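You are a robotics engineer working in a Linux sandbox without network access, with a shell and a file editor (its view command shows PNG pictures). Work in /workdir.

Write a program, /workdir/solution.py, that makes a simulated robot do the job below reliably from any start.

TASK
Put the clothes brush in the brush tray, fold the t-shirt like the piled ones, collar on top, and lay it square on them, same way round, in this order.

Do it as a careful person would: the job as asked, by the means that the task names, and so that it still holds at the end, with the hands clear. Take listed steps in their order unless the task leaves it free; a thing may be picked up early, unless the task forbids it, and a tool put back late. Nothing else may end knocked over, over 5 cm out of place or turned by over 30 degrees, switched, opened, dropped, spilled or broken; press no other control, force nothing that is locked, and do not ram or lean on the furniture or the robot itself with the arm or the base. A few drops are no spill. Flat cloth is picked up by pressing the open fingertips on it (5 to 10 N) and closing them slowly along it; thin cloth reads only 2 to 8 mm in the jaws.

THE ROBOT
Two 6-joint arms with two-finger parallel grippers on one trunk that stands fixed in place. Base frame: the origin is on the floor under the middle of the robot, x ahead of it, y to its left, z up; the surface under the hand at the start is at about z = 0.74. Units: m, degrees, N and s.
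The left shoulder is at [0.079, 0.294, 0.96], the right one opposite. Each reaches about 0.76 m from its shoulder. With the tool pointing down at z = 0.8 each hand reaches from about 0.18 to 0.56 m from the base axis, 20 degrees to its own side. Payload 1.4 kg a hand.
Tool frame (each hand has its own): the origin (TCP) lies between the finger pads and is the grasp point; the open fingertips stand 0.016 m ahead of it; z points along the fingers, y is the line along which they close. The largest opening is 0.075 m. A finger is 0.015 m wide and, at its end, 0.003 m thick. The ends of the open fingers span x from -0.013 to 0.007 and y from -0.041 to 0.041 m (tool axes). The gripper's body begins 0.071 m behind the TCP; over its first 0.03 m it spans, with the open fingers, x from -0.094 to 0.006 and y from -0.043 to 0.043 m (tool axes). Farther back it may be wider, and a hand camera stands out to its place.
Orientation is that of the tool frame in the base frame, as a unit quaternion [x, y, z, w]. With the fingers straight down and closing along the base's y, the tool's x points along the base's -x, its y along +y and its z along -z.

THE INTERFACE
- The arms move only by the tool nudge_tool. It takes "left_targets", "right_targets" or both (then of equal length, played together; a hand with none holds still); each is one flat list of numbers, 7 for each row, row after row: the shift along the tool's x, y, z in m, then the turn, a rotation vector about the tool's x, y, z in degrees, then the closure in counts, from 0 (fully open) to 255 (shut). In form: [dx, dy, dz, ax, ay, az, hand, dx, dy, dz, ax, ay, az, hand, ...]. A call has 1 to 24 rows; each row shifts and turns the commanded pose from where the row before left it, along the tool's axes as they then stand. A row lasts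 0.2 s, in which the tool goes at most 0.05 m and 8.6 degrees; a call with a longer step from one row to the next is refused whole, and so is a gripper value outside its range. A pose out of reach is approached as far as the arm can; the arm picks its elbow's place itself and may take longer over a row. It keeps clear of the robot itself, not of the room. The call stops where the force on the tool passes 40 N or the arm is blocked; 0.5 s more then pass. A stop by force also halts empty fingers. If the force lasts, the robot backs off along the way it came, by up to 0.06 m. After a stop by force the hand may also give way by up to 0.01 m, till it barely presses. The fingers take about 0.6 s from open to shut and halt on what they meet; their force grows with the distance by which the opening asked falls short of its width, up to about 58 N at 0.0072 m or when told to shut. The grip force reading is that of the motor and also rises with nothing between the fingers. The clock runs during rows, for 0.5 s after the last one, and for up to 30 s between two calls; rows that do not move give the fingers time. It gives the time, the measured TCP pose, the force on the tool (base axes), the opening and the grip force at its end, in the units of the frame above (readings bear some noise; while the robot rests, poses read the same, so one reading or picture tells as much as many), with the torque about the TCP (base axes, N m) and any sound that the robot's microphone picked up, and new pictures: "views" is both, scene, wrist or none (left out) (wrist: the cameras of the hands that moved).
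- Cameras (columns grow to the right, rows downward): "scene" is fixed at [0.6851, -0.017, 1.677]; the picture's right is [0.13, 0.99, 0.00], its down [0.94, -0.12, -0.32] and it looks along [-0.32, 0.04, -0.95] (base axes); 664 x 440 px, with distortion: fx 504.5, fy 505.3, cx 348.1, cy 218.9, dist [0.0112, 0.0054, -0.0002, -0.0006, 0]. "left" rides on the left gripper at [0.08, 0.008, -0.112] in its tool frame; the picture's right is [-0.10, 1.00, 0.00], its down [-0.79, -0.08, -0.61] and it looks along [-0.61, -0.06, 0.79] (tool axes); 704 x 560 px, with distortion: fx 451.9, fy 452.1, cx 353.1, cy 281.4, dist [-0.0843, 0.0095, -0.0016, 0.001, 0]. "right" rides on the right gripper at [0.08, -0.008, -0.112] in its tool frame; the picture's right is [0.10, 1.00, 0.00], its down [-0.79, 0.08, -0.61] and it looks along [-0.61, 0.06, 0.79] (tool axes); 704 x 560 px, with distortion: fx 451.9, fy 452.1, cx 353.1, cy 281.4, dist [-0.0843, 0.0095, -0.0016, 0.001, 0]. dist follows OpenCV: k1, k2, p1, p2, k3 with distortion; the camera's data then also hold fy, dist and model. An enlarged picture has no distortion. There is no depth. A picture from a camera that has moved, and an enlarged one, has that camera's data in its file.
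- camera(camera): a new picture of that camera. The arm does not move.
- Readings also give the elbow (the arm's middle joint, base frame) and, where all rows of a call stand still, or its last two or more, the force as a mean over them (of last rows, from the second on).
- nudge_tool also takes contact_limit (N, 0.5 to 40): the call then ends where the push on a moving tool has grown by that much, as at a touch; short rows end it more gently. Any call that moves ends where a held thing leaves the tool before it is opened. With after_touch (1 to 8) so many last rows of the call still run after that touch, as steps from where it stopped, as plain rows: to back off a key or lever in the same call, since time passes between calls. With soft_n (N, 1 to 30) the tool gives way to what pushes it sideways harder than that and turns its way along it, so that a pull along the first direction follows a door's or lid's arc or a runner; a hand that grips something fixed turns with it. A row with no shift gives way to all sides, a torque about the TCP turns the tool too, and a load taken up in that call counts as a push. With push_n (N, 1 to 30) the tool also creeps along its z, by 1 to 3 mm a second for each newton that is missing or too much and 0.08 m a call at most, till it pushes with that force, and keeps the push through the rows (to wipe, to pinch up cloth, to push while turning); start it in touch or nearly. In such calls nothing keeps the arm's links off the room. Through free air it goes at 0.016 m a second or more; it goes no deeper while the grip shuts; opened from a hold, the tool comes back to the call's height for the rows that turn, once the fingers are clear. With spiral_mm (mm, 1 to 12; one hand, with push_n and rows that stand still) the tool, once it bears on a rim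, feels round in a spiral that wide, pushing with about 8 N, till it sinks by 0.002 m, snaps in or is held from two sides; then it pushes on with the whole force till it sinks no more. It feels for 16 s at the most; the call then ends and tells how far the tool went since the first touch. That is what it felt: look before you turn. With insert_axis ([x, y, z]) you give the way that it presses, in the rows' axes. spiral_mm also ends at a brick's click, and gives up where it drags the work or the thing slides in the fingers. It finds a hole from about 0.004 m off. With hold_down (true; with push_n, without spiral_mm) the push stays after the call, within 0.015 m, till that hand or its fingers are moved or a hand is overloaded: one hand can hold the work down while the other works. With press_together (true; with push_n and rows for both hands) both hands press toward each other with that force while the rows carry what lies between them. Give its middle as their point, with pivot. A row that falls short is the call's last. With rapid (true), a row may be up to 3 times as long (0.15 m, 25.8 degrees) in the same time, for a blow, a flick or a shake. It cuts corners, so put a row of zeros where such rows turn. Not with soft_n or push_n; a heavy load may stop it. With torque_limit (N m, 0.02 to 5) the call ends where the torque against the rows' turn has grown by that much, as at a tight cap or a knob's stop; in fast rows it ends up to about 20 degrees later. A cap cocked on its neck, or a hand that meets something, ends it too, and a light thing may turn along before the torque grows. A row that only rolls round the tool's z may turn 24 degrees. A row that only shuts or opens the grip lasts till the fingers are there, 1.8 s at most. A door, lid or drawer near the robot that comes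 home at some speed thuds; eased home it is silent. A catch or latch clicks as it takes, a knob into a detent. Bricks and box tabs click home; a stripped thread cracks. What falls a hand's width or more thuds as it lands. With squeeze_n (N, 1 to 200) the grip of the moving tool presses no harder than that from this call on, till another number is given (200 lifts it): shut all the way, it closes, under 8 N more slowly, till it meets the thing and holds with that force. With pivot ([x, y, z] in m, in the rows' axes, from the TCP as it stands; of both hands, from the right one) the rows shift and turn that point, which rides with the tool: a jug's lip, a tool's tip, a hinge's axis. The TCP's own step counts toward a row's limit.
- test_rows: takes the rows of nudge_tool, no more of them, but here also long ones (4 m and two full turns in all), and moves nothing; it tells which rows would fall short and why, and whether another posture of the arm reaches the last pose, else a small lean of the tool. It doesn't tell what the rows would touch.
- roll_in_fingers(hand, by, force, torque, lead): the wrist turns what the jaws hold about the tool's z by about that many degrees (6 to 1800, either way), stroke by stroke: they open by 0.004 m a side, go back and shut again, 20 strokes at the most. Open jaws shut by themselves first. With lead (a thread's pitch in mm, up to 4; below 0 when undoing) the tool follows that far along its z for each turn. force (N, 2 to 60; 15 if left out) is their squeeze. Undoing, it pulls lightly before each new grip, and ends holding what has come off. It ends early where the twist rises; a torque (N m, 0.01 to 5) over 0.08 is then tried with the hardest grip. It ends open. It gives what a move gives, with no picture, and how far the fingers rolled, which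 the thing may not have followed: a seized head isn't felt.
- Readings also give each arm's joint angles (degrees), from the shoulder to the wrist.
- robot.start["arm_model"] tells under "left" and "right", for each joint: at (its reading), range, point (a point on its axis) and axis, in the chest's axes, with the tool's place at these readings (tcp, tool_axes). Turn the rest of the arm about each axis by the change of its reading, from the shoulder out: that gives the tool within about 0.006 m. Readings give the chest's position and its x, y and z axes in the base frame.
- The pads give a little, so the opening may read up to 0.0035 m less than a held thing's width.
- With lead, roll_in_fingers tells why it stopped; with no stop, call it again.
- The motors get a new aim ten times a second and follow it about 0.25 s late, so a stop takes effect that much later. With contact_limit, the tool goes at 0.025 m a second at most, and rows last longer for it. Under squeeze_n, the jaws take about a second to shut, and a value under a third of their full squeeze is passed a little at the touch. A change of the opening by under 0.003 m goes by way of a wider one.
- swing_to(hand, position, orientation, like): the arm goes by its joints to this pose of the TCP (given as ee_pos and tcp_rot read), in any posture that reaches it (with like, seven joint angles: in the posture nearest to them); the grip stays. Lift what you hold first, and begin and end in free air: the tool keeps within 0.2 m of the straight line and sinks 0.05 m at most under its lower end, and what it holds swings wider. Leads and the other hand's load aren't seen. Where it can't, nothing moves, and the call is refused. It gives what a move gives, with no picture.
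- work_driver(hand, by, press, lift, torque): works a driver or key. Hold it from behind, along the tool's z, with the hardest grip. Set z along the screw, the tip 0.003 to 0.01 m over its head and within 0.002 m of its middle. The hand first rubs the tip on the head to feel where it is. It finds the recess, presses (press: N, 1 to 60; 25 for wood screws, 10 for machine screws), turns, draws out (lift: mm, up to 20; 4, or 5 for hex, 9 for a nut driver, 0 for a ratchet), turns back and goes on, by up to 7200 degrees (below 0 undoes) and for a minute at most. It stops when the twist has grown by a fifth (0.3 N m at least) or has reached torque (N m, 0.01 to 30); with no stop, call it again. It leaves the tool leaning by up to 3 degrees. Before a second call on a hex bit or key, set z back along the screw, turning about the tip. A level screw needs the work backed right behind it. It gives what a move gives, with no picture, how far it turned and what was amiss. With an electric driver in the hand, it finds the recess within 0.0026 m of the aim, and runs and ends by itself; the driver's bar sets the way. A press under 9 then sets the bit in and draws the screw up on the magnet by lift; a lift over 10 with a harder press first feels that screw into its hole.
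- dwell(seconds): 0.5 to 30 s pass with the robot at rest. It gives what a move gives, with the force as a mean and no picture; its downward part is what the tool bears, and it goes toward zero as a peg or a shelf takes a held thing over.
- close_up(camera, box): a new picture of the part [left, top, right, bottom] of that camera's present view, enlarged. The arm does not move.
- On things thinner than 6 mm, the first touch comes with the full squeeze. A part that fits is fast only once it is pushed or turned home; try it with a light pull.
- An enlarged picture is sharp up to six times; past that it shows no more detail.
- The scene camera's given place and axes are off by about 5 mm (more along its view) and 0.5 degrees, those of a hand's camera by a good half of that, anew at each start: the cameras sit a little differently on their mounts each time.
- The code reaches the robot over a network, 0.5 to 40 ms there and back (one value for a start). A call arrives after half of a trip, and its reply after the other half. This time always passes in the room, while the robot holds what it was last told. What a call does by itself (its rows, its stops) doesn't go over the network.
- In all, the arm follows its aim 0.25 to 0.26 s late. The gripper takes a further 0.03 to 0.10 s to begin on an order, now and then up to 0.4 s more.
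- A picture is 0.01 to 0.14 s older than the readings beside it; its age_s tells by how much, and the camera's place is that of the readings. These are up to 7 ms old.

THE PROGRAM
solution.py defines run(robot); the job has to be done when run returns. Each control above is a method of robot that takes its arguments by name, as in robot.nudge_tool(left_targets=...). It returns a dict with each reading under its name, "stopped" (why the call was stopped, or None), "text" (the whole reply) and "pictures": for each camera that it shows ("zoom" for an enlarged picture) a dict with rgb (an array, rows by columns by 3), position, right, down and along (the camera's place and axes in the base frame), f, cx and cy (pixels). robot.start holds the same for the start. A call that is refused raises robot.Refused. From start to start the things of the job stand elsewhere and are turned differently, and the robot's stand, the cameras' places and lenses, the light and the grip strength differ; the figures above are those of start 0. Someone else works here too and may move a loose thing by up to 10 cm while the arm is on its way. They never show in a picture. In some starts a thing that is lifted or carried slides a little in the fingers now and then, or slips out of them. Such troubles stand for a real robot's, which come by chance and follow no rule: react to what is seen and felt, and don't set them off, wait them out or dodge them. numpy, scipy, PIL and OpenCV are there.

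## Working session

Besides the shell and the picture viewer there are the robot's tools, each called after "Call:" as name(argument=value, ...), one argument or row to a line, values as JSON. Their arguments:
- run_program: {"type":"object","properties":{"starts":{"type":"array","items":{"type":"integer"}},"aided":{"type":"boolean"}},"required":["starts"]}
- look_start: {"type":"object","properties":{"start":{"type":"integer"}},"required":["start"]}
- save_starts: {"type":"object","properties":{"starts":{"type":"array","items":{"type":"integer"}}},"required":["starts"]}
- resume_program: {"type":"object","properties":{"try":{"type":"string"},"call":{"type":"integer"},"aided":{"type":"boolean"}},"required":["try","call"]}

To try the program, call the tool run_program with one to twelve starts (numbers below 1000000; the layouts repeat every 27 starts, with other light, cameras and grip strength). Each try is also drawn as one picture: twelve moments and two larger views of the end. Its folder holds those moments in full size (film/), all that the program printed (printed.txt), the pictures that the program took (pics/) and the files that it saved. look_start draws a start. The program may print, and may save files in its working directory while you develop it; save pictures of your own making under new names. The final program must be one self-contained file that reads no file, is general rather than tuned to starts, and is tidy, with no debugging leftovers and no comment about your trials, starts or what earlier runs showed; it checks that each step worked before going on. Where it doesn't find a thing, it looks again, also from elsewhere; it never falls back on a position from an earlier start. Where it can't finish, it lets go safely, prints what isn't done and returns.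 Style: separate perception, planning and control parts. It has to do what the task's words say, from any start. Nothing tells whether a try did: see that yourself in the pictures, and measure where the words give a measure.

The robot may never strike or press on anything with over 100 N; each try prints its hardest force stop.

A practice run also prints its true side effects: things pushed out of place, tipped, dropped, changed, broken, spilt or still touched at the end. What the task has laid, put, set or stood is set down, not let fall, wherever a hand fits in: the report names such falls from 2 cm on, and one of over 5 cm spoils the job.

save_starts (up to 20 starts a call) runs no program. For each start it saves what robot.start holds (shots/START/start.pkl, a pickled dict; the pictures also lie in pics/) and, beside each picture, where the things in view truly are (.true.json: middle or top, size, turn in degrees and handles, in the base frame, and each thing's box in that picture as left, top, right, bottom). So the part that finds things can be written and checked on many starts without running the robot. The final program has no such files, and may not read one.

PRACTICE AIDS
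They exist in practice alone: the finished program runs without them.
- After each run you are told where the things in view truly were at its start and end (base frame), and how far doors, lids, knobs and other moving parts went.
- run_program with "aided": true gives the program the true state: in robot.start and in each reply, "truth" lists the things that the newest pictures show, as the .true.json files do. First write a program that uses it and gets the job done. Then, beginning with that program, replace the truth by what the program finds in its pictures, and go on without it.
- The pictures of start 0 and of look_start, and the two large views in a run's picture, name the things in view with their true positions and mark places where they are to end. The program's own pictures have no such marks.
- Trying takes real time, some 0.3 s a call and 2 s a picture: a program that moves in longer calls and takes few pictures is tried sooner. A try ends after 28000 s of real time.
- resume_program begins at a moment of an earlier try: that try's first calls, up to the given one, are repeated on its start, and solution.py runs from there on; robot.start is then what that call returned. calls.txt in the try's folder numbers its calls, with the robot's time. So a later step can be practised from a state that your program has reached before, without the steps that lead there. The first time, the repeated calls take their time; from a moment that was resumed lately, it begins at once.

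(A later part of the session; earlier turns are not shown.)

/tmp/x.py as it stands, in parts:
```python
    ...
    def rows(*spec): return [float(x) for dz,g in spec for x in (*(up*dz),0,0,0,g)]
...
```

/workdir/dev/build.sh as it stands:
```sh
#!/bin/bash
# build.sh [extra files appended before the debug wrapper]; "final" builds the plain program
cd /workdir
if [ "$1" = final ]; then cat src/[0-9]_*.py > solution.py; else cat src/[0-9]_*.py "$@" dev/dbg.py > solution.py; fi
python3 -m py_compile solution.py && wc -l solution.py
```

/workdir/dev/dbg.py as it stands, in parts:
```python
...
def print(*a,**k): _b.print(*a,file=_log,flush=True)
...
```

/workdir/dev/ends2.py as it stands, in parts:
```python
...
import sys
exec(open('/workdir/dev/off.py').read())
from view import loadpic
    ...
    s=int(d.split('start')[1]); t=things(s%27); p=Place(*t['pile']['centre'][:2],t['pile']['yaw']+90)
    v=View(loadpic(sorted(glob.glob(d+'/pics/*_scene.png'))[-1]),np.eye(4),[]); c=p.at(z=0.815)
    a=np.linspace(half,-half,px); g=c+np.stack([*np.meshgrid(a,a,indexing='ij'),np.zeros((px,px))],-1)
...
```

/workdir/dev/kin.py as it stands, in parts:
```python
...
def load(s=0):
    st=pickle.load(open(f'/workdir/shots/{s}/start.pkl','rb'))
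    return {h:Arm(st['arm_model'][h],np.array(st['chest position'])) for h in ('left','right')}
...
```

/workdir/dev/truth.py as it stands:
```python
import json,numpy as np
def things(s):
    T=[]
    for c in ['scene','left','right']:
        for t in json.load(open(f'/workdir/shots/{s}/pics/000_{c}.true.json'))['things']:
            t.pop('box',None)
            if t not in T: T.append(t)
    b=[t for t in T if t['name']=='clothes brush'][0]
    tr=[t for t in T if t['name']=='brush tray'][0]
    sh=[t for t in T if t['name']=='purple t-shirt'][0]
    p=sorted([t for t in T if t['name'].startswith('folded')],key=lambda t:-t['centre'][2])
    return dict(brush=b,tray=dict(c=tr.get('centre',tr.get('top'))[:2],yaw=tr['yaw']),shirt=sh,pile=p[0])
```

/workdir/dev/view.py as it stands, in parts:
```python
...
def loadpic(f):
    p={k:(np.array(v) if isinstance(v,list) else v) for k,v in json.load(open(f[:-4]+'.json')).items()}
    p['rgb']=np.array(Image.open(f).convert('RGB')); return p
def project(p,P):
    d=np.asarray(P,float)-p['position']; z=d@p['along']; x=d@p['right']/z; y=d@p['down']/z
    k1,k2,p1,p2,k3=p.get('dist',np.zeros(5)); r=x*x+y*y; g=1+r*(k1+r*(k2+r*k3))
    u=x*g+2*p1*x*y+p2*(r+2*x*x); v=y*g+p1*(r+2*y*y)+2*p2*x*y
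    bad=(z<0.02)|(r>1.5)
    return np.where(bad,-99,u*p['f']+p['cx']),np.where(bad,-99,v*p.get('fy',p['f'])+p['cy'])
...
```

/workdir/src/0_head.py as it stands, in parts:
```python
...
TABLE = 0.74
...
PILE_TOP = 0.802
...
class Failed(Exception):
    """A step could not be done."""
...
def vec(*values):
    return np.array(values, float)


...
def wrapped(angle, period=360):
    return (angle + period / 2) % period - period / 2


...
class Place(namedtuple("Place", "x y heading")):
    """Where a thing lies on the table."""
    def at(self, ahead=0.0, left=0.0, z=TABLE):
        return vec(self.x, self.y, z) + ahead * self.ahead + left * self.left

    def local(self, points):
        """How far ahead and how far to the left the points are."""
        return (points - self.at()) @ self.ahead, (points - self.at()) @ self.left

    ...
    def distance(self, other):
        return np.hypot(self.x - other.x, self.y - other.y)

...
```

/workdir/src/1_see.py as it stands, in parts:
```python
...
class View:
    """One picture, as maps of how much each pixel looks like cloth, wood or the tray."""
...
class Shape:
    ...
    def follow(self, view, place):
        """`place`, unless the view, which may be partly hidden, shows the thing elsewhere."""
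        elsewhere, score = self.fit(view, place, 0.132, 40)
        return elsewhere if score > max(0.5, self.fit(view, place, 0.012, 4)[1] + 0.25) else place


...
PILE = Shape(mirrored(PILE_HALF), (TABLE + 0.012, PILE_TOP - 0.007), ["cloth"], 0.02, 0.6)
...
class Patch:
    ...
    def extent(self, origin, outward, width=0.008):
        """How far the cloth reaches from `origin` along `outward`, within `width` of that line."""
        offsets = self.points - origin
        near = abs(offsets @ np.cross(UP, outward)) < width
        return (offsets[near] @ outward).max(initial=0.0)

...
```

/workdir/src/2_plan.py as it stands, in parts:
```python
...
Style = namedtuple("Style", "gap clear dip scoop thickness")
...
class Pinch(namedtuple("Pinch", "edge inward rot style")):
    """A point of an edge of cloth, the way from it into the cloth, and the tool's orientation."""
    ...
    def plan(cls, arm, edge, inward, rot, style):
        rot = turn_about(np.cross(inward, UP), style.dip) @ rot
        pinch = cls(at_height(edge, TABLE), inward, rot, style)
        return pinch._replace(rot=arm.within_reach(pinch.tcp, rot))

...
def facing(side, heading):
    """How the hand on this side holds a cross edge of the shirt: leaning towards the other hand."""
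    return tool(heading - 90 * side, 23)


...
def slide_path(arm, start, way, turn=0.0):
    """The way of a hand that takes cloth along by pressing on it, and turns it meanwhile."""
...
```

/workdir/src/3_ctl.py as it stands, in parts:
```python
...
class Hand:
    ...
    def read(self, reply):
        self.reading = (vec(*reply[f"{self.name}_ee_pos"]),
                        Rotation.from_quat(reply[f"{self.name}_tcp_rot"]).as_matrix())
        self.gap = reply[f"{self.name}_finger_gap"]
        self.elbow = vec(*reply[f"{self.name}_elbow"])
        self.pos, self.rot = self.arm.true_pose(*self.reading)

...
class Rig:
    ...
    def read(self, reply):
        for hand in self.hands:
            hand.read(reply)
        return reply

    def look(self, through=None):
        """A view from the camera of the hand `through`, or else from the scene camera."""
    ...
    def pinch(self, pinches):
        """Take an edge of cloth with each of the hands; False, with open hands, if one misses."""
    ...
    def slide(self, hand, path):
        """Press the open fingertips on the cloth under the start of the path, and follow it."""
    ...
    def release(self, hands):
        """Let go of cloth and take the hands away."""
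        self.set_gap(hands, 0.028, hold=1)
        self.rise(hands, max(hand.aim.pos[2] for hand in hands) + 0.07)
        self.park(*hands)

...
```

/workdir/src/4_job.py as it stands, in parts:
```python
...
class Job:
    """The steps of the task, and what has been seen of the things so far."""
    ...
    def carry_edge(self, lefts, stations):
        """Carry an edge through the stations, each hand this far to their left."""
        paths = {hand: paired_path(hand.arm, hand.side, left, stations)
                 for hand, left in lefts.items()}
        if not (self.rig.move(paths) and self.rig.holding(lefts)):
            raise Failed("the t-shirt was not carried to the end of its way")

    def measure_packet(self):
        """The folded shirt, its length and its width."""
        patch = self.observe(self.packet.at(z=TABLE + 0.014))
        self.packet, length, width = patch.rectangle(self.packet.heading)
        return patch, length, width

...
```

View /tmp/m.png

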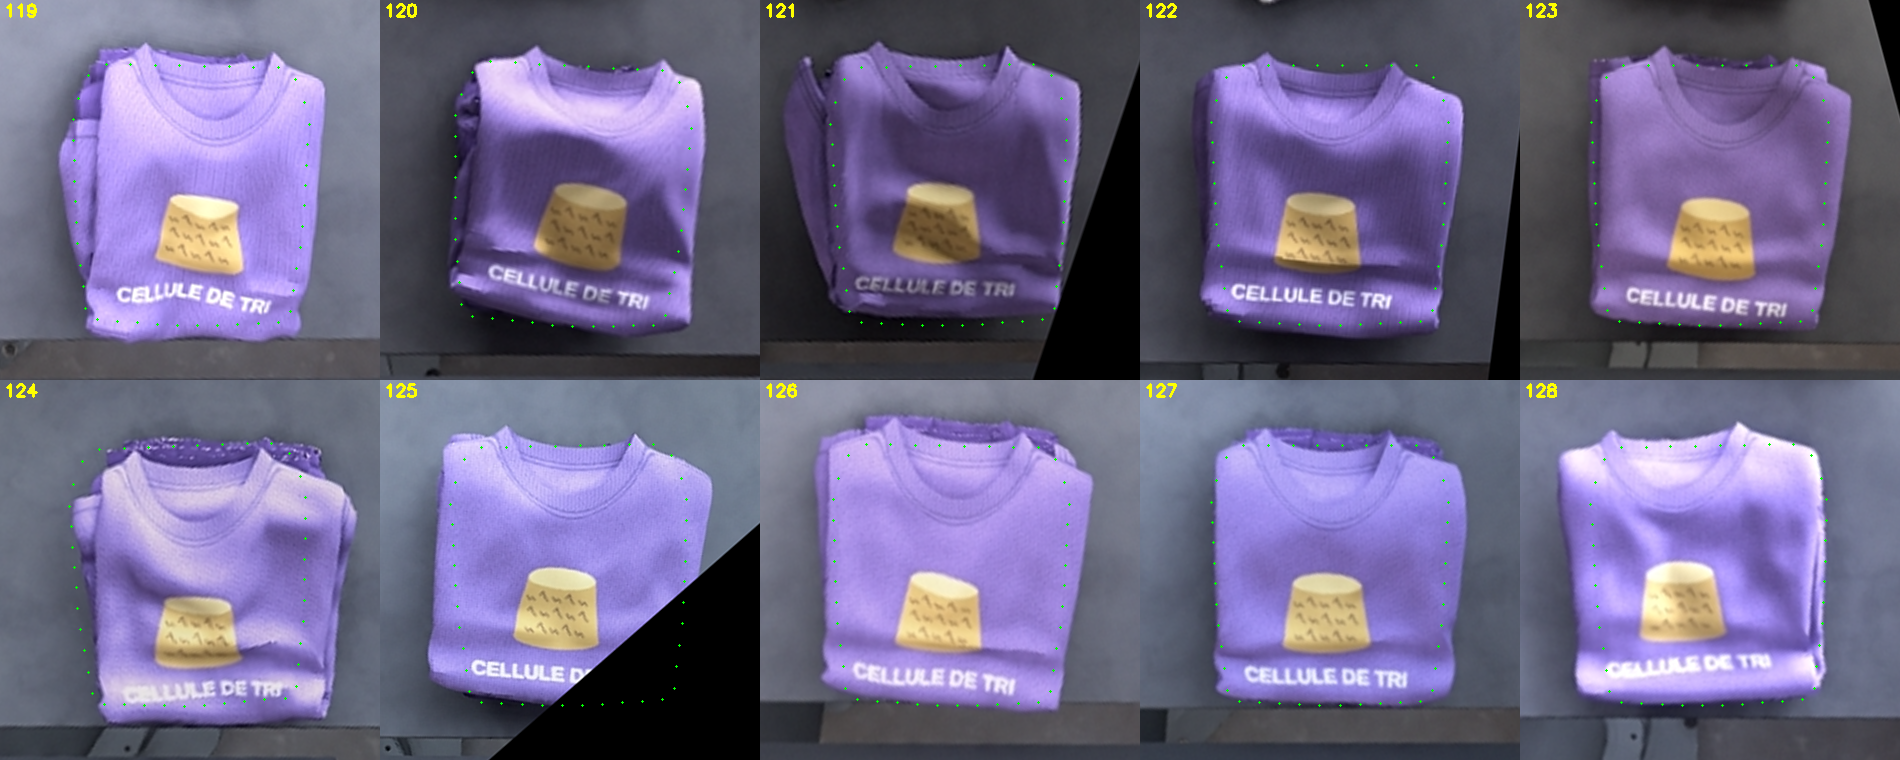

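View /workdir/runs/042_start121/film.png

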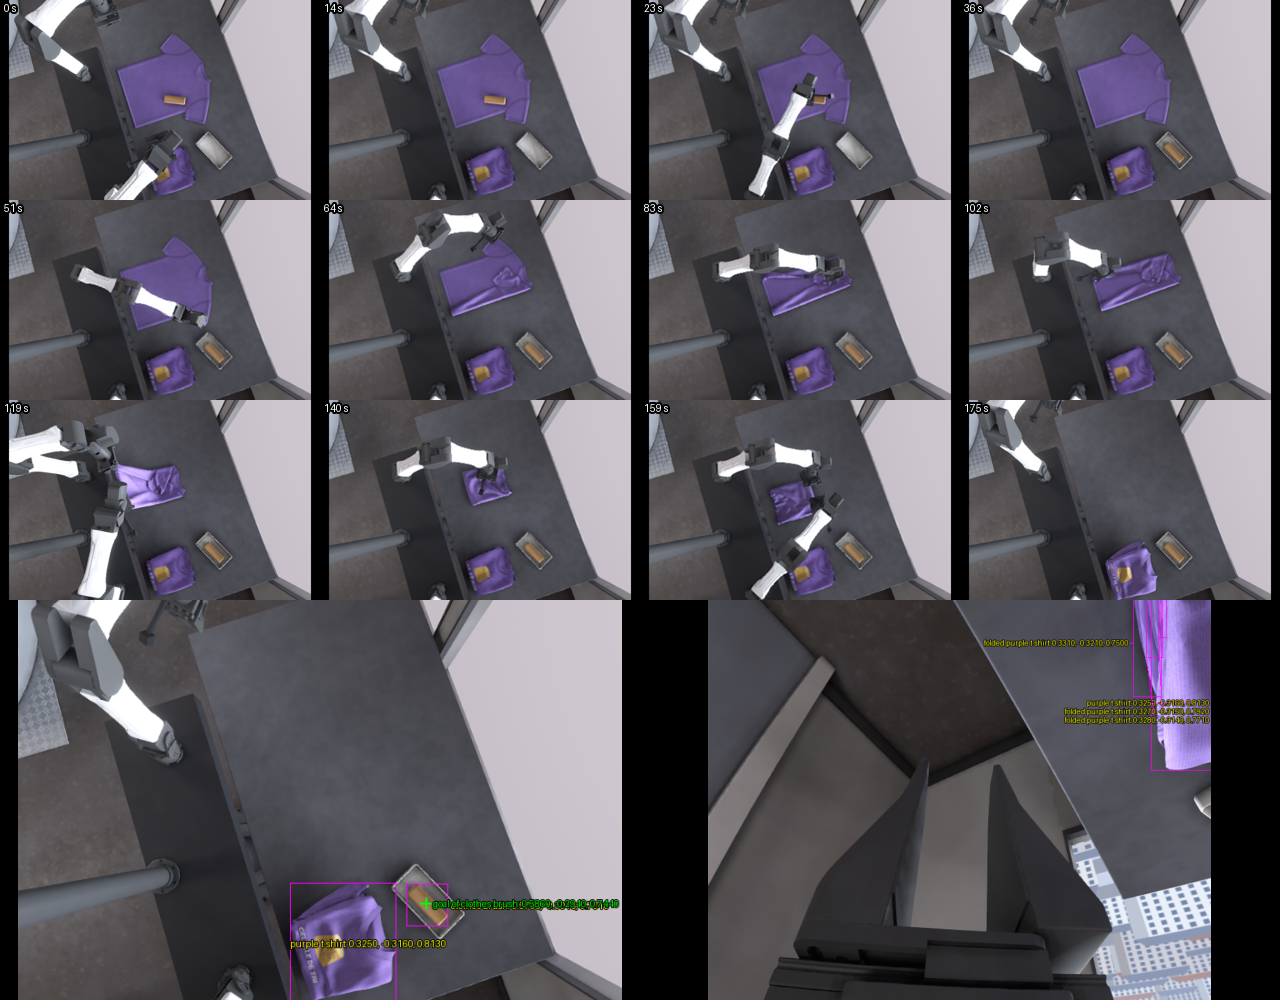

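```bash
cd /workdir; ls runs/042_start121 runs/042_start121/film; ls runs/042_start121/pics | grep png | tr '\n' ' '; cat dev/vm.py; grep -il "left the tool" runs/042_start*/calls.txt; head -c 600 runs/042_start121/calls.txt
```

```text
runs/042_start121:
calls.txt
film
film.png
pics
printed.txt
solution.py

runs/042_start121/film:
00_0s.png
01_14s.png
02_23s.png
03_36s.png
04_51s.png
05_64s.png
06_83s.png
07_102s.png
08_119s.png
09_140s.png
10_159s.png
11_175s.png
000_left.png 000_right.png 000_scene.png 003_scene.png 004_scene.png 006_left.png 008_left.png 010_left.png 014_right.png 016_right.png 018_right.png 021_scene.png 022_scene.png 023_scene.png 026_right.png 031_scene.png 033_scene.png 042_scene.png 043_scene.png 044_scene.png 047_left.png 060_scene.png 061_scene.png 064_left.png 078_scene.png 079_scene.png 091_scene.png 094_left.png 107_scene.png 111_left.png 112_right.png 120_scene.png 128_scene.png 129_scene.png 142_scene.png 143_scene.png 147_left.png 148_right.png 155_scene.png 163_scene.png import sys,glob,os
from PIL import Image, ImageDraw
# usage: vm.py cols width pattern...   (patterns relative to runs/)
cols=int(sys.argv[1]); w=int(sys.argv[2]); fs=[]
for p in sys.argv[3:]: fs+=sorted(glob.glob('/workdir/runs/'+p),key=lambda f:(os.path.dirname(f),f))
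ims=[Image.open(f).convert('RGB') for f in fs]; ims=[i.resize((w,i.height*w//i.width),Image.LANCZOS) for i in ims]
rows=[ims[i:i+cols] for i in range(0,len(ims),cols)]; H=[max(i.height for i in r) for r in rows]
M=Image.new('RGB',(w*cols,sum(H)))
for k,(f,i) in enumerate(zip(fs,ims)):
    d=ImageDraw.Draw(i); t=f.split('runs/')[1].split('/')[0][4:]+' '+os.path.basename(f)[:-4]; d.rectangle((0,0,6*len(t)+4,12),fill=(0,0,0)); d.text((2,0),t,fill=(255,255,0))
    M.paste(i,((k%cols)*w,sum(H[:k//cols])))
M.save('/tmp/m.png'); print(M.size,len(fs))
1 1.0 s swing_to
2 2.6 s swing_to
3 2.6 s camera
4 2.7 s camera
5 4.0 s swing_to
6 4.0 s camera
7 5.2 s swing_to
8 5.2 s camera
9 6.7 s swing_to
10 6.7 s camera
11 8.1 s swing_to
12 10.0 s swing_to
13 10.1 s camera
14 11.1 s swing_to
15 11.1 s camera
16 12.4 s swing_to
17 12.4 s camera
18 13.9 s swing_to
19 14.6 s camera
20 14.6 s camera
21 14.8 s camera
22 17.0 s swing_to
23 18.0 s nudge_tool
24 18.0 s camera
25 19.4 s nudge_tool
26 22.6 s nudge_tool
27 25.9 s nudge_tool
28 26.0 s camera
29 27.7 s nudge_tool
30 27.8 s camera
31 28.6 s nudge_tool
32 29.7 s nudge_tool
33 32.0 s nudge_tool
34 33
```

```bash
cd /workdir; cat > dev/stages.py <<'E'
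# stages.py TRY starts... : top-down crops of every scene picture after the brush is stowed (final builds)
import sys
exec(open('/workdir/dev/off.py').read())
from view import loadpic
px=int(os.environ.get('PX',230)); rows=[]
for s in sys.argv[2:]:
    d=f'/workdir/runs/{sys.argv[1]}_start{s}'; t=things(int(s)%27); y0=t['shirt']['centre'][1]
    fs=sorted(glob.glob(d+'/pics/*_scene.png')); tiles=[]; last=None; lastn=-9
    ns=[int(os.path.basename(f)[:3]) for f in fs]
    keep=[f for f,n,m in zip(fs,ns,ns[1:]+[999]) if m-n>2 and n>55]
    for f in keep:
        v=View(loadpic(f),np.eye(4),[]); end=f==fs[-1]
        c=vec(*t['pile']['centre'][:2],0.815) if end else vec(0.47,y0-0.03,0.75); half=0.3
        a=np.linspace(half,-half,px); b=np.linspace(0.22,-0.22,int(px*0.22/half))
        g=c+np.stack([*np.meshgrid(a,b,indexing='ij'),np.zeros((len(a),len(b)))],-1)
        col,row,_=v.project(g); im=cv2.remap(v.picture['rgb'],col.astype('f4'),row.astype('f4'),cv2.INTER_CUBIC)
        cv2.putText(im,s+' '+os.path.basename(f)[:3],(2,12),0,0.4,(255,255,0),1); tiles.append(im)
    rows.append(tiles)
n=max(map(len,rows))
cv2.imwrite('/tmp/m.png',np.vstack([np.hstack(r+[r[0]*0]*(n-len(r))) for r in rows])[...,::-1])
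E
cat dev/off.py; PX=290 python3 dev/stages.py 042 119 121 124 125 126; python3 - <<'E'
import pickle,glob
f=sorted(glob.glob('/workdir/runs/041_start0/v*_scene.pkl'))[-1]
print([t for t in pickle.load(open(f,'rb'))['truth'] if 'shirt' in t['name']][:2])
E
```

```text
import sys,time,pickle,glob,os; sys.path.insert(0,'/workdir/dev')
exec(''.join(open(f).read() for f in sorted(glob.glob('/workdir/src/[0-9]_*.py'))))
from truth import things
np.set_printoptions(precision=3,suppress=True,linewidth=200,legacy='1.25')
Place.__repr__=lambda s:'(%.3f %.3f %.1f)'%tuple(s)
def loadview(f):
    d=pickle.load(open(f,'rb')); v=View(d['picture'],d.get('corr',np.eye(4)),[]); sh=v.maps['cloth'].shape
    hid=np.unpackbits(d['hidden'])[:sh[0]*sh[1]].reshape(sh).astype(bool)
    for m in v.maps.values(): m[hid]=np.nan
    v.d=d; v.start=int(f.split('_start')[1].split('/')[0]); v.name=f.split('runs/')[1][:-4]
    t=things(v.start%27); oc=np.array(t['shirt']['own_corners'])
    v.true=dict(SHIRT=Place(*(oc[0]+oc[1])[:2]/2,0),BRUSH=Place(*t['brush']['centre'][:2],t['brush']['yaw']),TRAY=Place(*t['tray']['c'],t['tray']['yaw']),PILE=Place(*t['pile']['centre'][:2],t['pile']['yaw']+90))
    for o in d['truth'] or []:
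        if o['name']=='clothes brush': v.true['BRUSH']=Place(*o['centre'][:2],o['yaw']); v.bz=o['centre'][2]
        if o['name']=='brush tray': v.true['TRAY']=Place(*o.get('centre',o.get('top'))[:2],o['yaw'])
    return v
def startview(s):
    st=pickle.load(open(f'/workdir/shots/{s}/start.pkl','rb'))
    class R: start=st
    rig=Rig(R); v=View(st['pictures']['scene'],np.eye(4),[p for h in rig.hands for p in h.gripper_parts()+h.arm_parts()])
    t=things(s); oc=np.array(t['shirt']['own_corners']); v.name='shot%d'%s
    v.true=dict(SHIRT=Place(*(oc[0]+oc[1])[:2]/2,0),BRUSH=Place(*t['brush']['centre'][:2],t['brush']['yaw']),TRAY=Place(*t['tray']['c'],t['tray']['yaw']),PILE=Place(*t['pile']['centre'][:2],t['pile']['yaw']+90))
    return v
def err(p,t,per=180): return '%4.0f %4.0f %4.0f'%((p.x-t.x)*1e3,(p.y-t.y)*1e3,wrapped(p.heading-t.heading,per))
[{'name': 'purple t-shirt', 'centre': [0.466, 0.233, 0.742], 'corners': [[0.593, 0.505, 0.742], [0.213, 0.419, 0.742], [0.206, 0.055, 0.742], [0.59, -0.042, 0.742]], 'top_z': 0.747, 'own_corners': [[0.206, 0.055, 0.742], [0.213, 0.419, 0.742], [0.593, 0.505, 0.742], [0.59, -0.042, 0.742]], 'lies_open': 1.0, 'neck': [0.688, 0.23, 0.742]}, {'name': 'folded purple t-shirt', 'centre': [0.334, -0.216, 0.792], 'size': [0.215, 0.244, 0.021], 'yaw': -90.0, 'tilt': 0, 'foot_top_z': [0.781, 0.802]}]
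```

View /tmp/m.png

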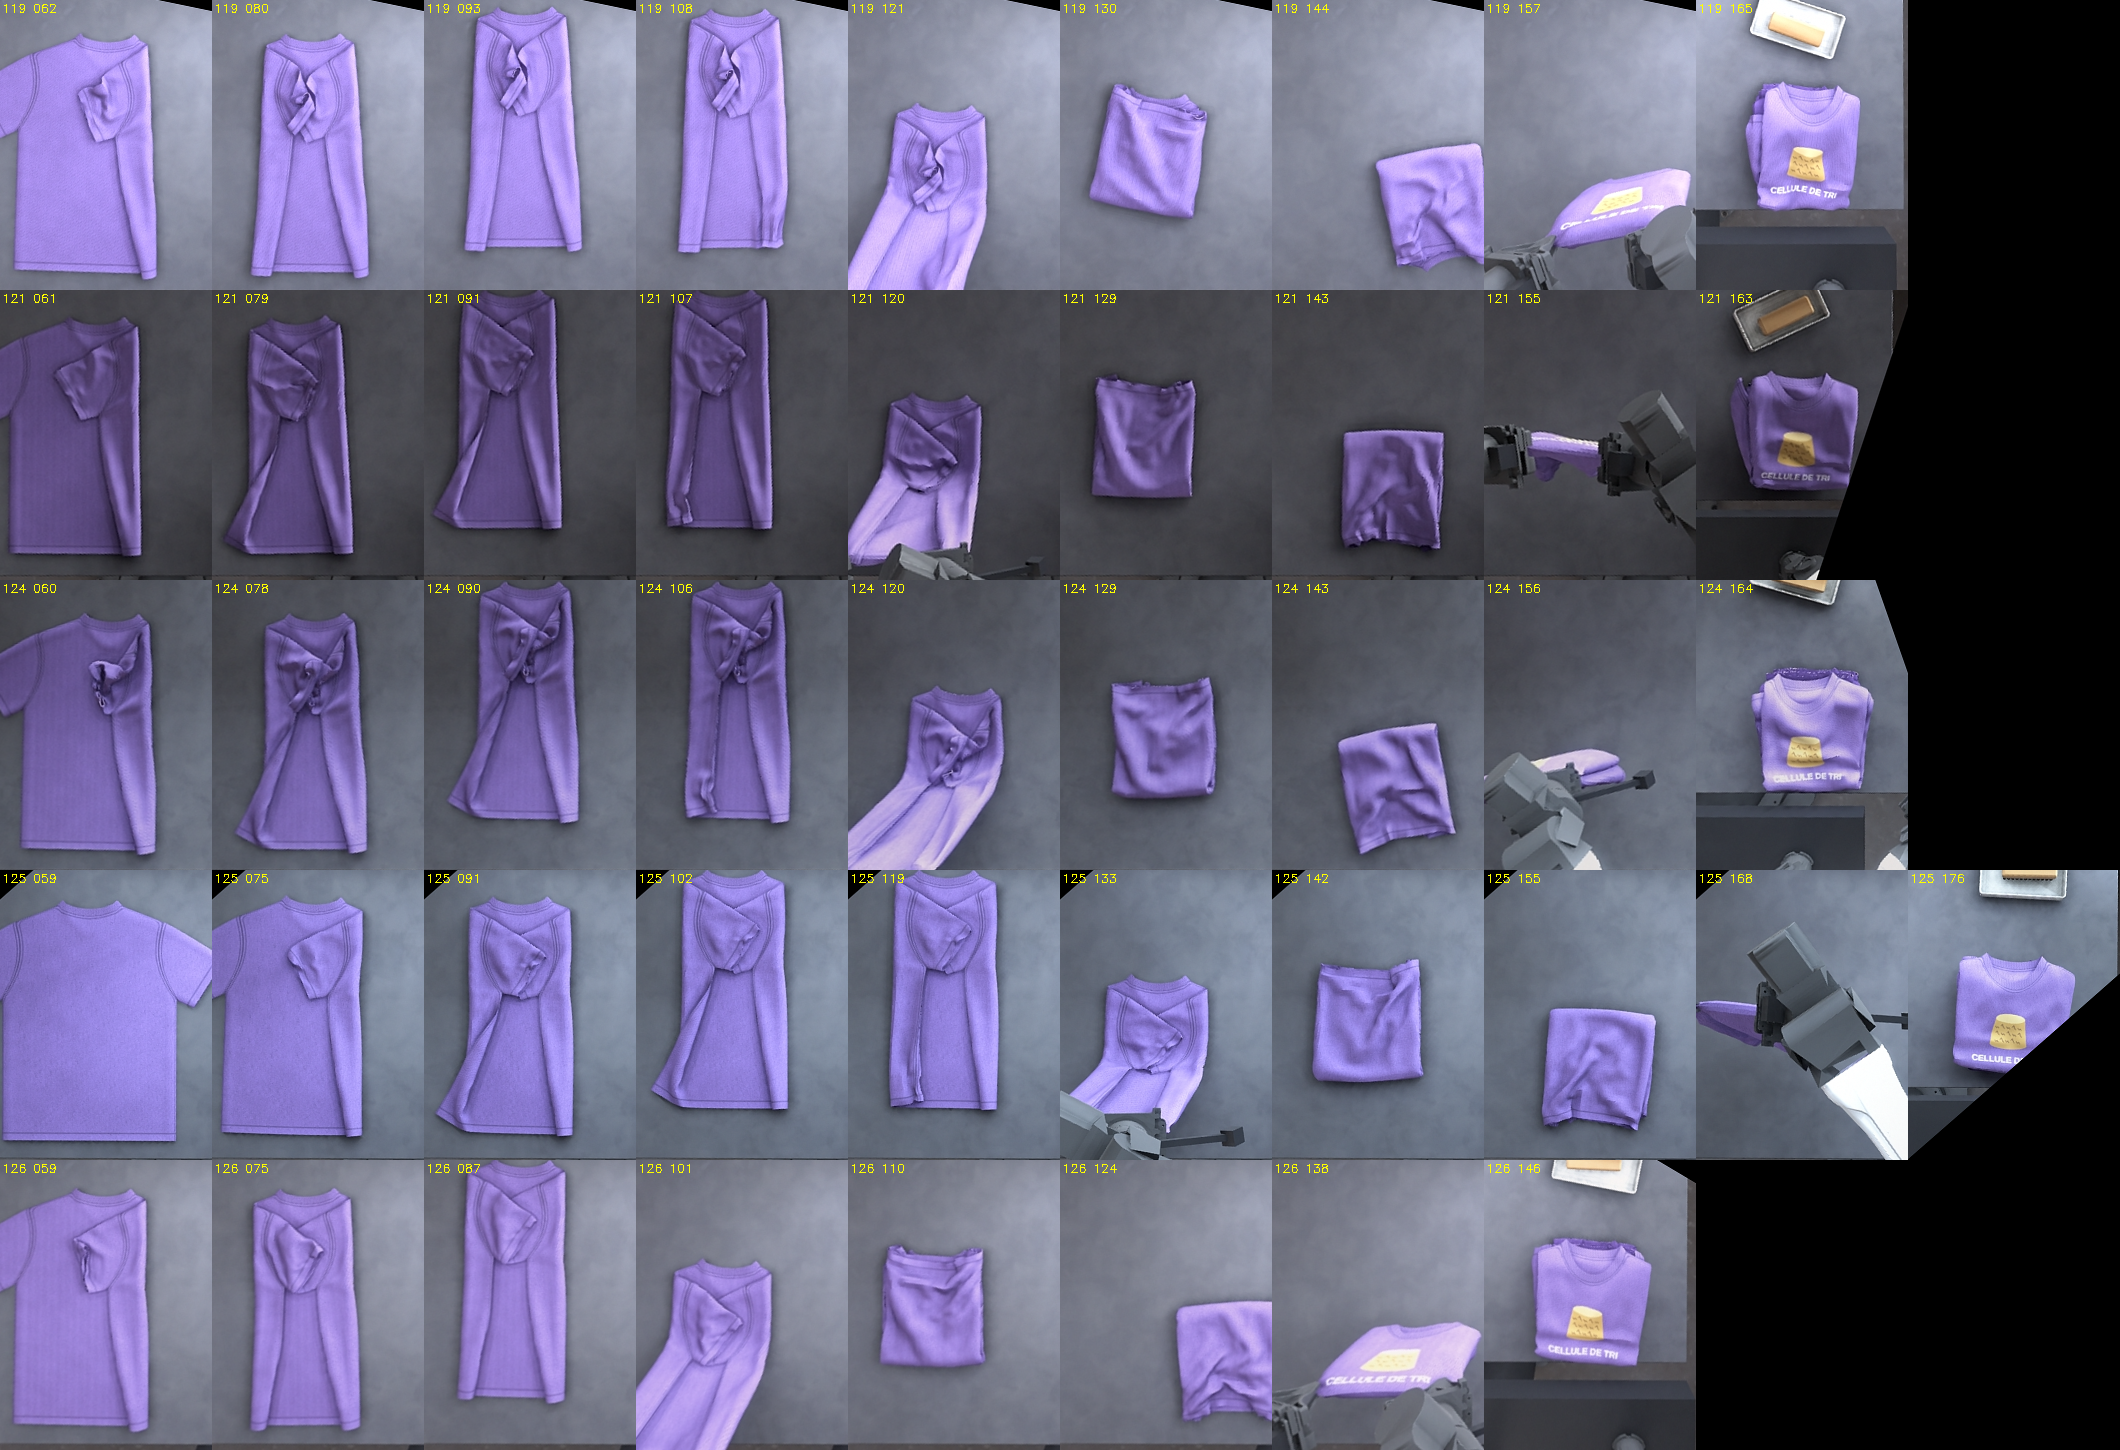

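```bash
cd /workdir; ls runs | tr '\n' ' ' | fold -w 220 | tail -8; python3 - <<'E'
import pickle,glob,os
for d in sorted(glob.glob('/workdir/runs/03[0-4]_start*')+glob.glob('/workdir/runs/02[6-9]_start*')):
    o=[]
    for f in sorted(glob.glob(d+'/v*_scene.pkl'))[-8:]:
        T=pickle.load(open(f,'rb'))['truth'] or []
        for t in T:
            if t['name']=='purple t-shirt': o.append('%s:%.2f/%.3f'%(os.path.basename(f)[1:4],t['lies_open'],t['top_z']))
    if o and float(o[-1].split(':')[1][:4])<0.5: print(os.path.basename(d),*o)
E
```

```text
003_start14 004_start0 005_start0 006_start0 007_start0 008_start0 009_start0 010_start0 011_start0 012_start0 013_start0 014_start0 015_start0 016_start0 017_start0 018_start0 019_start0 020_start0 021_start0 022_start1
 022_start2 022_start3 023_start13 023_start16 023_start18 023_start21 023_start4 023_start7 024_start13 024_start16 024_start18 024_start22 024_start4 024_start7 025_start0 025_start13 025_start4 026_start0 026_start13 
026_start4 027_start0 028_start0 029_start10 029_start13 029_start17 029_start18 029_start22 029_start4 032_start18 032_start19 032_start20 032_start24 032_start31 032_start43 032_start6 032_start70 032_start71 033_start
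10 033_start19 033_start20 033_start23 033_start24 033_start31 033_start4 033_start58 033_start70 034_start0 034_start20 034_start21 034_start23 034_start31 034_start7 035_start100 035_start101 035_start102 035_start103 
035_start104 035_start105 035_start106 035_start107 035_start108 035_start109 036_start110 036_start111 036_start112 036_start113 036_start114 036_start115 036_start116 036_start117 036_start118 037_start112 037_start116
 038_start116 039_start116 040_start116 041_start0 041_start10 041_start112 041_start116 041_start20 041_start23 041_start31 041_start4 041_start7 042_start119 042_start120 042_start121 042_start122 042_start123 042_star
t124 042_start125 042_start126 042_start127 042_start128 027_start0 060:0.54/0.768 070:0.25/1.048 077:0.23/0.800 078:0.23/0.800 086:0.23/0.795 087:0.23/0.795 097:0.07/1.042 104:0.27/0.838
028_start0 088:0.54/0.767 098:0.34/1.040 105:0.27/0.787 106:0.27/0.787 114:0.27/0.784 115:0.27/0.784 125:0.09/1.076 132:0.27/0.845
029_start10 072:0.57/0.765 082:0.35/1.044 089:0.27/0.791 090:0.27/0.791 100:0.28/0.786 101:0.28/0.786 111:0.08/1.073 118:0.27/0.846
029_start13 084:0.56/0.764 094:0.36/1.040 101:0.28/0.775 102:0.28/0.775 112:0.28/0.773 113:0.28/0.773 123:0.08/1.088 130:0.27/0.842
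029_start17 106:0.36/1.040 113:0.30/0.785 114:0.30/0.785 124:0.29/0.785 133:0.29/0.783 134:0.29/0.783 144:0.08/1.093 151:0.30/0.834
029_start18 084:0.56/0.765 094:0.33/1.044 101:0.27/0.787 102:0.27/0.787 112:0.27/0.786 113:0.27/0.786 123:0.10/1.056 130:0.31/0.837
029_start22 099:0.57/0.769 112:0.34/1.048 119:0.27/0.791 120:0.27/0.791 130:0.27/0.786 131:0.27/0.786 141:0.09/1.079 148:0.28/0.844
029_start4 075:0.57/0.767 085:0.35/1.036 092:0.29/0.775 093:0.29/0.775 103:0.29/0.775 104:0.29/0.775 114:0.07/1.078 121:0.28/0.839
032_start18 077:0.56/0.779 088:0.35/1.044 095:0.27/0.790 096:0.27/0.790 107:0.27/0.782 108:0.27/0.782 120:0.08/1.073 127:0.30/0.844
032_start19 077:0.56/0.777 088:0.34/1.048 095:0.27/0.786 096:0.27/0.786 107:0.26/0.779 108:0.26/0.779 120:0.08/1.078 127:0.28/0.840
032_start20 065:0.55/0.767 082:0.36/1.039 089:0.27/0.781 090:0.27/0.781 101:0.28/0.776 102:0.28/0.776 114:0.08/1.069 121:0.29/0.834
032_start24 080:0.55/0.772 091:0.34/1.040 098:0.28/0.787 099:0.28/0.787 110:0.27/0.785 111:0.27/0.785 122:0.07/1.071 129:0.26/0.850
032_start31 081:0.56/0.769 092:0.36/1.034 099:0.28/0.776 100:0.28/0.776 111:0.28/0.778 112:0.28/0.778 124:0.08/1.074 131:0.28/0.838
032_start43 102:0.55/0.783 114:0.34/1.046 121:0.28/0.782 122:0.28/0.782 133:0.28/0.779 134:0.28/0.779 146:0.09/1.070 153:0.32/0.836
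032_start6 090:0.54/0.777 101:0.32/1.044 108:0.28/0.779 109:0.28/0.779 120:0.28/0.779 121:0.28/0.779 133:0.07/1.077 140:0.28/0.840
032_start70 111:0.57/0.771 122:0.36/1.037 129:0.28/0.790 130:0.28/0.790 141:0.27/0.783 142:0.27/0.783 154:0.08/1.074 161:0.28/0.847
032_start71 112:0.55/0.774 124:0.34/1.050 131:0.29/0.787 132:0.29/0.787 143:0.28/0.785 144:0.28/0.785 156:0.09/1.079 163:0.31/0.839
```

```bash
cd /workdir; cat > /tmp/x_v3.py <<'E'
COLLAR_PINCH = Style(0.06, 0.012, 12, 0.6, 0.015)
def _spin(self):
    rig, hand = self.rig, self.rig.left
    goal = Place(0.39, max(self.pile.y + 0.29, 0.06), 180)
    for _ in range(4):
        packet = self.packet
        turn = wrapped(goal.heading - packet.heading + 90) - 90
        if abs(turn) < 15 and packet.distance(goal) < 0.06:
            return
        rig.slide(hand, slide_path(hand.arm, packet.at(z=TABLE + 0.025),
                                   goal.at() - packet.at(), turn + np.sign(turn) * 18))
        self.packet = goal
        self.measure_packet()
    raise Failed("the folded t-shirt did not turn round")
Job.spin_packet=_spin
def _lay(self):
    rig = self.rig
    for _ in range(4):
        patch, length, width = self.measure_packet()
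        packet, pinches = Place(*self.packet[:2], self.packet.heading - 180), {}
        for hand in rig.hands:
            half = patch.extent(packet.at(-length / 2 + 0.05), hand.side * packet.left)
            inside = packet.at(0, hand.side * np.clip(half - 0.022, 0.07, 0.09))
            edge = inside - patch.extent(inside, -packet.ahead) * packet.ahead
            pinches[hand] = Pinch.plan(hand.arm, edge, packet.ahead,
                                       facing(hand.side, packet.heading), COLLAR_PINCH)
        if rig.pinch(pinches):
            break
    else:
        raise Failed("the folded t-shirt could not be pinched")
    lefts = {hand: packet.local(hand.aim.pos)[1] + hand.side * 0.002 for hand in rig.hands}
    high = PILE_TOP + length + 0.02
    self.carry_edge(lefts, [(packet, -length / 2 + 0.04, 0.86), (packet, -0.03, 0.96),
                            (packet, -0.03, high - 0.01)])
    pile = self.pile = PILE.follow(rig.look(), self.pile)
    near = -length / 2 + 0.01
    self.carry_edge(lefts, [(pile, near, high)])
    rig.look()
    self.carry_edge(lefts, [(pile, near + length * back, PILE_TOP + length * up) for back, up in
                            ((0, 0.92), (0.2, 0.7), (0.55, 0.42), (0.86, 0.16))])
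    rig.look()
    rig.release(rig.hands)
Job.lay_packet=_lay
E
dev/build.sh /tmp/x_v3.py
```

```text
1408 solution.py
```

Call:
run_program(
  starts=[121,124,126,128],
  aided=true,
)

```text
start 121: the program ran to its end; ended at 183 s after 146 calls; force stops 0; side effects: none; picture: runs/043_start121/film.png
truly, at the start (base frame, m): clothes brush middle [0.47, 0.04, 0.761], turned -25.0 degrees; brush tray top [0.586, -0.294, 0.744], turned -65.0 degrees; purple t-shirt middle [0.469, 0.14, 0.742], its own corners (two of the hem, then the upper outer ends) [[0.209, -0.042, 0.742], [0.209, 0.322, 0.743], [0.596, 0.415, 0.743], [0.596, -0.135, 0.743]], the middle of its top edge [0.693, 0.14, 0.742], 100% lying open; folded purple t-shirt middle [0.327, -0.315, 0.792], turned -89.0 degrees; folded purple t-shirt middle [0.328, -0.314, 0.771], turned -88.0 degrees; folded purple t-shirt middle [0.331, -0.321, 0.75], turned -91.0 degrees; brush tray middle [0.586, -0.294, 0.752], turned -65.0 degrees
truly, at the end (base frame, m): clothes brush middle [0.579, -0.301, 0.761], turned -64.0 degrees; brush tray top [0.586, -0.294, 0.744], turned -65.0 degrees; purple t-shirt middle [0.335, -0.301, 0.818], its own corners (two of the hem, then the upper outer ends) [[0.482, -0.28, 0.771], [0.465, -0.386, 0.79], [0.343, -0.304, 0.807], [0.338, -0.306, 0.848]], the middle of its top edge [0.379, -0.232, 0.844], 27% lying open; folded purple t-shirt middle [0.327, -0.315, 0.792], turned -89.0 degrees; folded purple t-shirt middle [0.328, -0.314, 0.771], turned -88.0 degrees; folded purple t-shirt middle [0.331, -0.321, 0.75], turned -91.0 degrees
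Not done: laying it square on the pile (it stands out beyond the pile).

start 124: the program ran to its end; ended at 186 s after 157 calls; force stops 0; side effects: none; picture: runs/043_start124/film.png
truly, at the start (base frame, m): clothes brush middle [0.47, 0.037, 0.761], turned -14.0 degrees; brush tray top [0.659, -0.282, 0.744], turned -106.0 degrees; purple t-shirt middle [0.469, 0.14, 0.742], its own corners (two of the hem, then the upper outer ends) [[0.209, -0.042, 0.742], [0.209, 0.322, 0.743], [0.596, 0.415, 0.743], [0.596, -0.135, 0.743]], the middle of its top edge [0.693, 0.14, 0.742], 100% lying open; folded purple t-shirt middle [0.331, -0.314, 0.792], turned -88.0 degrees; folded purple t-shirt middle [0.332, -0.312, 0.771], turned -87.0 degrees; folded purple t-shirt middle [0.336, -0.319, 0.75], turned -90.0 degrees; brush tray middle [0.659, -0.282, 0.752], turned -106.0 degrees
truly, at the end (base frame, m): clothes brush middle [0.651, -0.289, 0.761], turned -105.0 degrees; brush tray top [0.659, -0.282, 0.744], turned -106.0 degrees; purple t-shirt middle [0.31, -0.259, 0.799], its own corners (two of the hem, then the upper outer ends) [[0.479, -0.264, 0.769], [0.452, -0.38, 0.82], [0.236, -0.184, 0.788], [0.238, -0.202, 0.762]], the middle of its top edge [0.246, -0.125, 0.742], 37% lying open; folded purple t-shirt middle [0.331, -0.314, 0.792], turned -88.0 degrees; folded purple t-shirt middle [0.332, -0.312, 0.771], turned -87.0 degrees; folded purple t-shirt middle [0.336, -0.319, 0.75], turned -90.0 degrees
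Not done: laying it square on the pile (it stands out beyond the pile).

start 126: the program ran to its end; ended at 181 s after 146 calls; force stops 0; side effects: none; picture: runs/043_start126/film.png
truly, at the start (base frame, m): clothes brush middle [0.47, 0.14, 0.761], turned -25.0 degrees; brush tray top [0.621, -0.244, 0.744], turned -101.0 degrees; purple t-shirt middle [0.469, 0.24, 0.742], its own corners (two of the hem, then the upper outer ends) [[0.209, 0.058, 0.742], [0.209, 0.422, 0.743], [0.596, 0.515, 0.743], [0.596, -0.035, 0.743]], the middle of its top edge [0.693, 0.24, 0.742], 100% lying open; folded purple t-shirt middle [0.333, -0.228, 0.792], turned -91.0 degrees; folded purple t-shirt middle [0.331, -0.228, 0.771], turned -90.0 degrees; folded purple t-shirt middle [0.336, -0.235, 0.75], turned -92.0 degrees; brush tray middle [0.621, -0.244, 0.752], turned -101.0 degrees
truly, at the end (base frame, m): clothes brush middle [0.629, -0.236, 0.761], turned -94.0 degrees; brush tray top [0.622, -0.244, 0.744], turned -101.0 degrees; purple t-shirt middle [0.354, -0.22, 0.816], its own corners (two of the hem, then the upper outer ends) [[0.483, -0.174, 0.78], [0.468, -0.286, 0.826], [0.347, -0.201, 0.807], [0.346, -0.278, 0.823]], the middle of its top edge [0.452, -0.217, 0.821], 25% lying open; folded purple t-shirt middle [0.333, -0.228, 0.792], turned -91.0 degrees; folded purple t-shirt middle [0.331, -0.228, 0.771], turned -90.0 degrees; folded purple t-shirt middle [0.336, -0.235, 0.75], turned -92.0 degrees

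start 128: the program ran to its end; ended at 165 s after 137 calls; force stops 0; side effects: none; picture: runs/043_start128/film.png
truly, at the start (base frame, m): clothes brush middle [0.52, 0.09, 0.761], turned -25.0 degrees; brush tray top [0.643, -0.305, 0.744], turned -102.0 degrees; purple t-shirt middle [0.519, 0.19, 0.742], its own corners (two of the hem, then the upper outer ends) [[0.259, 0.008, 0.742], [0.259, 0.372, 0.743], [0.646, 0.465, 0.743], [0.646, -0.085, 0.743]], the middle of its top edge [0.743, 0.19, 0.742], 100% lying open; folded purple t-shirt middle [0.375, -0.238, 0.792], turned -89.0 degrees; folded purple t-shirt middle [0.376, -0.235, 0.771], turned -87.0 degrees; folded purple t-shirt middle [0.38, -0.243, 0.75], turned -90.0 degrees; brush tray middle [0.643, -0.305, 0.752], turned -102.0 degrees
truly, at the end (base frame, m): clothes brush middle [0.641, -0.299, 0.761], turned -91.0 degrees; brush tray top [0.644, -0.306, 0.744], turned -102.0 degrees; purple t-shirt middle [0.391, -0.266, 0.818], its own corners (two of the hem, then the upper outer ends) [[0.505, -0.146, 0.8], [0.515, -0.259, 0.77], [0.38, -0.224, 0.823], [0.426, -0.302, 0.817]], the middle of its top edge [0.424, -0.353, 0.825], 28% lying open; folded purple t-shirt middle [0.375, -0.238, 0.792], turned -89.0 degrees; folded purple t-shirt middle [0.376, -0.235, 0.771], turned -87.0 degrees; folded purple t-shirt middle [0.38, -0.243, 0.75], turned -90.0 degrees
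```

```bash
cd /workdir; dev/build.sh final; python3 - <<'E'
import pickle,glob,os,numpy as np
for d in sorted(glob.glob('/workdir/runs/03[0-2]_start*')+glob.glob('/workdir/runs/029_start*')):
    o=[]
    for f in sorted(glob.glob(d+'/v*_scene.pkl'))[-7:]:
        T=pickle.load(open(f,'rb'))['truth'] or []
        for t in T:
            if t['name']=='purple t-shirt':
                c=np.array(t['own_corners']); o.append('%3d/%3d'%(1e3*np.linalg.norm(c[0]-c[1]),1e3*np.linalg.norm(c[2]-c[3]))); lo=t['lies_open']
    if o and lo<0.5: print(os.path.basename(d).ljust(12),*o)
E
grep -A14 "===== lay_packet" runs/032_start43/log.txt | head -0; awk '/===== lay_packet/{p=1} p' runs/032_start43/log.txt | grep -E "^\[" | cut -c1-90
```

```text
1253 solution.py
029_start10  190/103 171/101 171/101 172/101 172/101 140/ 87 127/ 43
029_start13  138/114 117/115 117/115 113/114 113/114 131/100 172/ 59
029_start17  101/ 58 101/ 58 100/ 62 101/ 63 101/ 63 122/ 56 181/ 16
029_start18  178/116 165/116 165/116 163/118 163/118 196/ 68 200/ 63
029_start22  151/ 63 109/ 64 109/ 64 104/ 63 104/ 63 131/ 60 145/ 61
029_start4   132/ 76 125/ 77 125/ 77 126/ 79 126/ 79 138/ 80 127/ 61
032_start18  172/ 53 139/ 53 139/ 53 135/ 58 135/ 58 181/ 53 204/ 53
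032_start19  177/ 62 149/ 63 149/ 63 141/ 71 141/ 71 138/ 66 156/ 46
032_start20  183/ 50 152/ 52 152/ 52 145/ 51 145/ 51 156/ 52 168/ 49
032_start24  144/119 134/118 134/118 134/118 134/118 134/110 113/ 87
032_start31  117/ 76 116/ 75 116/ 75 112/ 75 112/ 75 151/ 68 144/ 39
032_start43  137/ 81 150/ 70 150/ 70 151/ 73 151/ 73 171/ 59 222/ 34
032_start6   117/ 56 115/ 57 115/ 57 112/ 60 112/ 60 127/ 57 147/ 39
032_start70  142/ 83 126/ 79 126/ 79 121/ 78 121/ 78 135/ 85 153/ 59
032_start71  105/ 52 102/ 56 102/ 56  99/ 59  99/ 59 154/ 46 209/ 23
[134] cam scene <observe<measure_packet<lay_packet
[135] swing <fly<pinch<lay_packet t=166.7 real=983 
[136] swing <fly<pinch<lay_packet t=168.3 real=984 
[137] nudge <pinch<lay_packet<stack_shirt t=169.4 real=985 
[138] cam left <sharpen<pinch<lay_packet
[139] cam right <sharpen<pinch<lay_packet
[140] nudge <touch_down<pinch<lay_packet t=171.0 real=997 
[141] nudge <touch_down<pinch<lay_packet t=171.9 real=1007 
[142] nudge <press<touch_down<pinch t=173.2 real=1020 
[143] nudge <press<touch_down<pinch t=174.6 real=1031 
[144] nudge <press<pinch<lay_packet t=177.0 real=1056 
[145] nudge <carry_edge<lay_packet<stack_shirt t=179.3 real=1078 
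[146] cam scene <lay_packet<stack_shirt
[147] nudge <carry_edge<lay_packet<stack_shirt t=182.1 real=1099 
[148] nudge <carry_edge<lay_packet<stack_shirt t=184.9 real=1122 
[149] nudge <set_gap<release<lay_packet t=186.0 real=1130 
[150] nudge <rise<release<lay_packet t=186.9 real=1135 
[151] swing <fly<park<release t=189.1 real=1138 
[152] swing <fly<park<release t=190.4 real=1140 
[153] cam scene <stack_shirt
```

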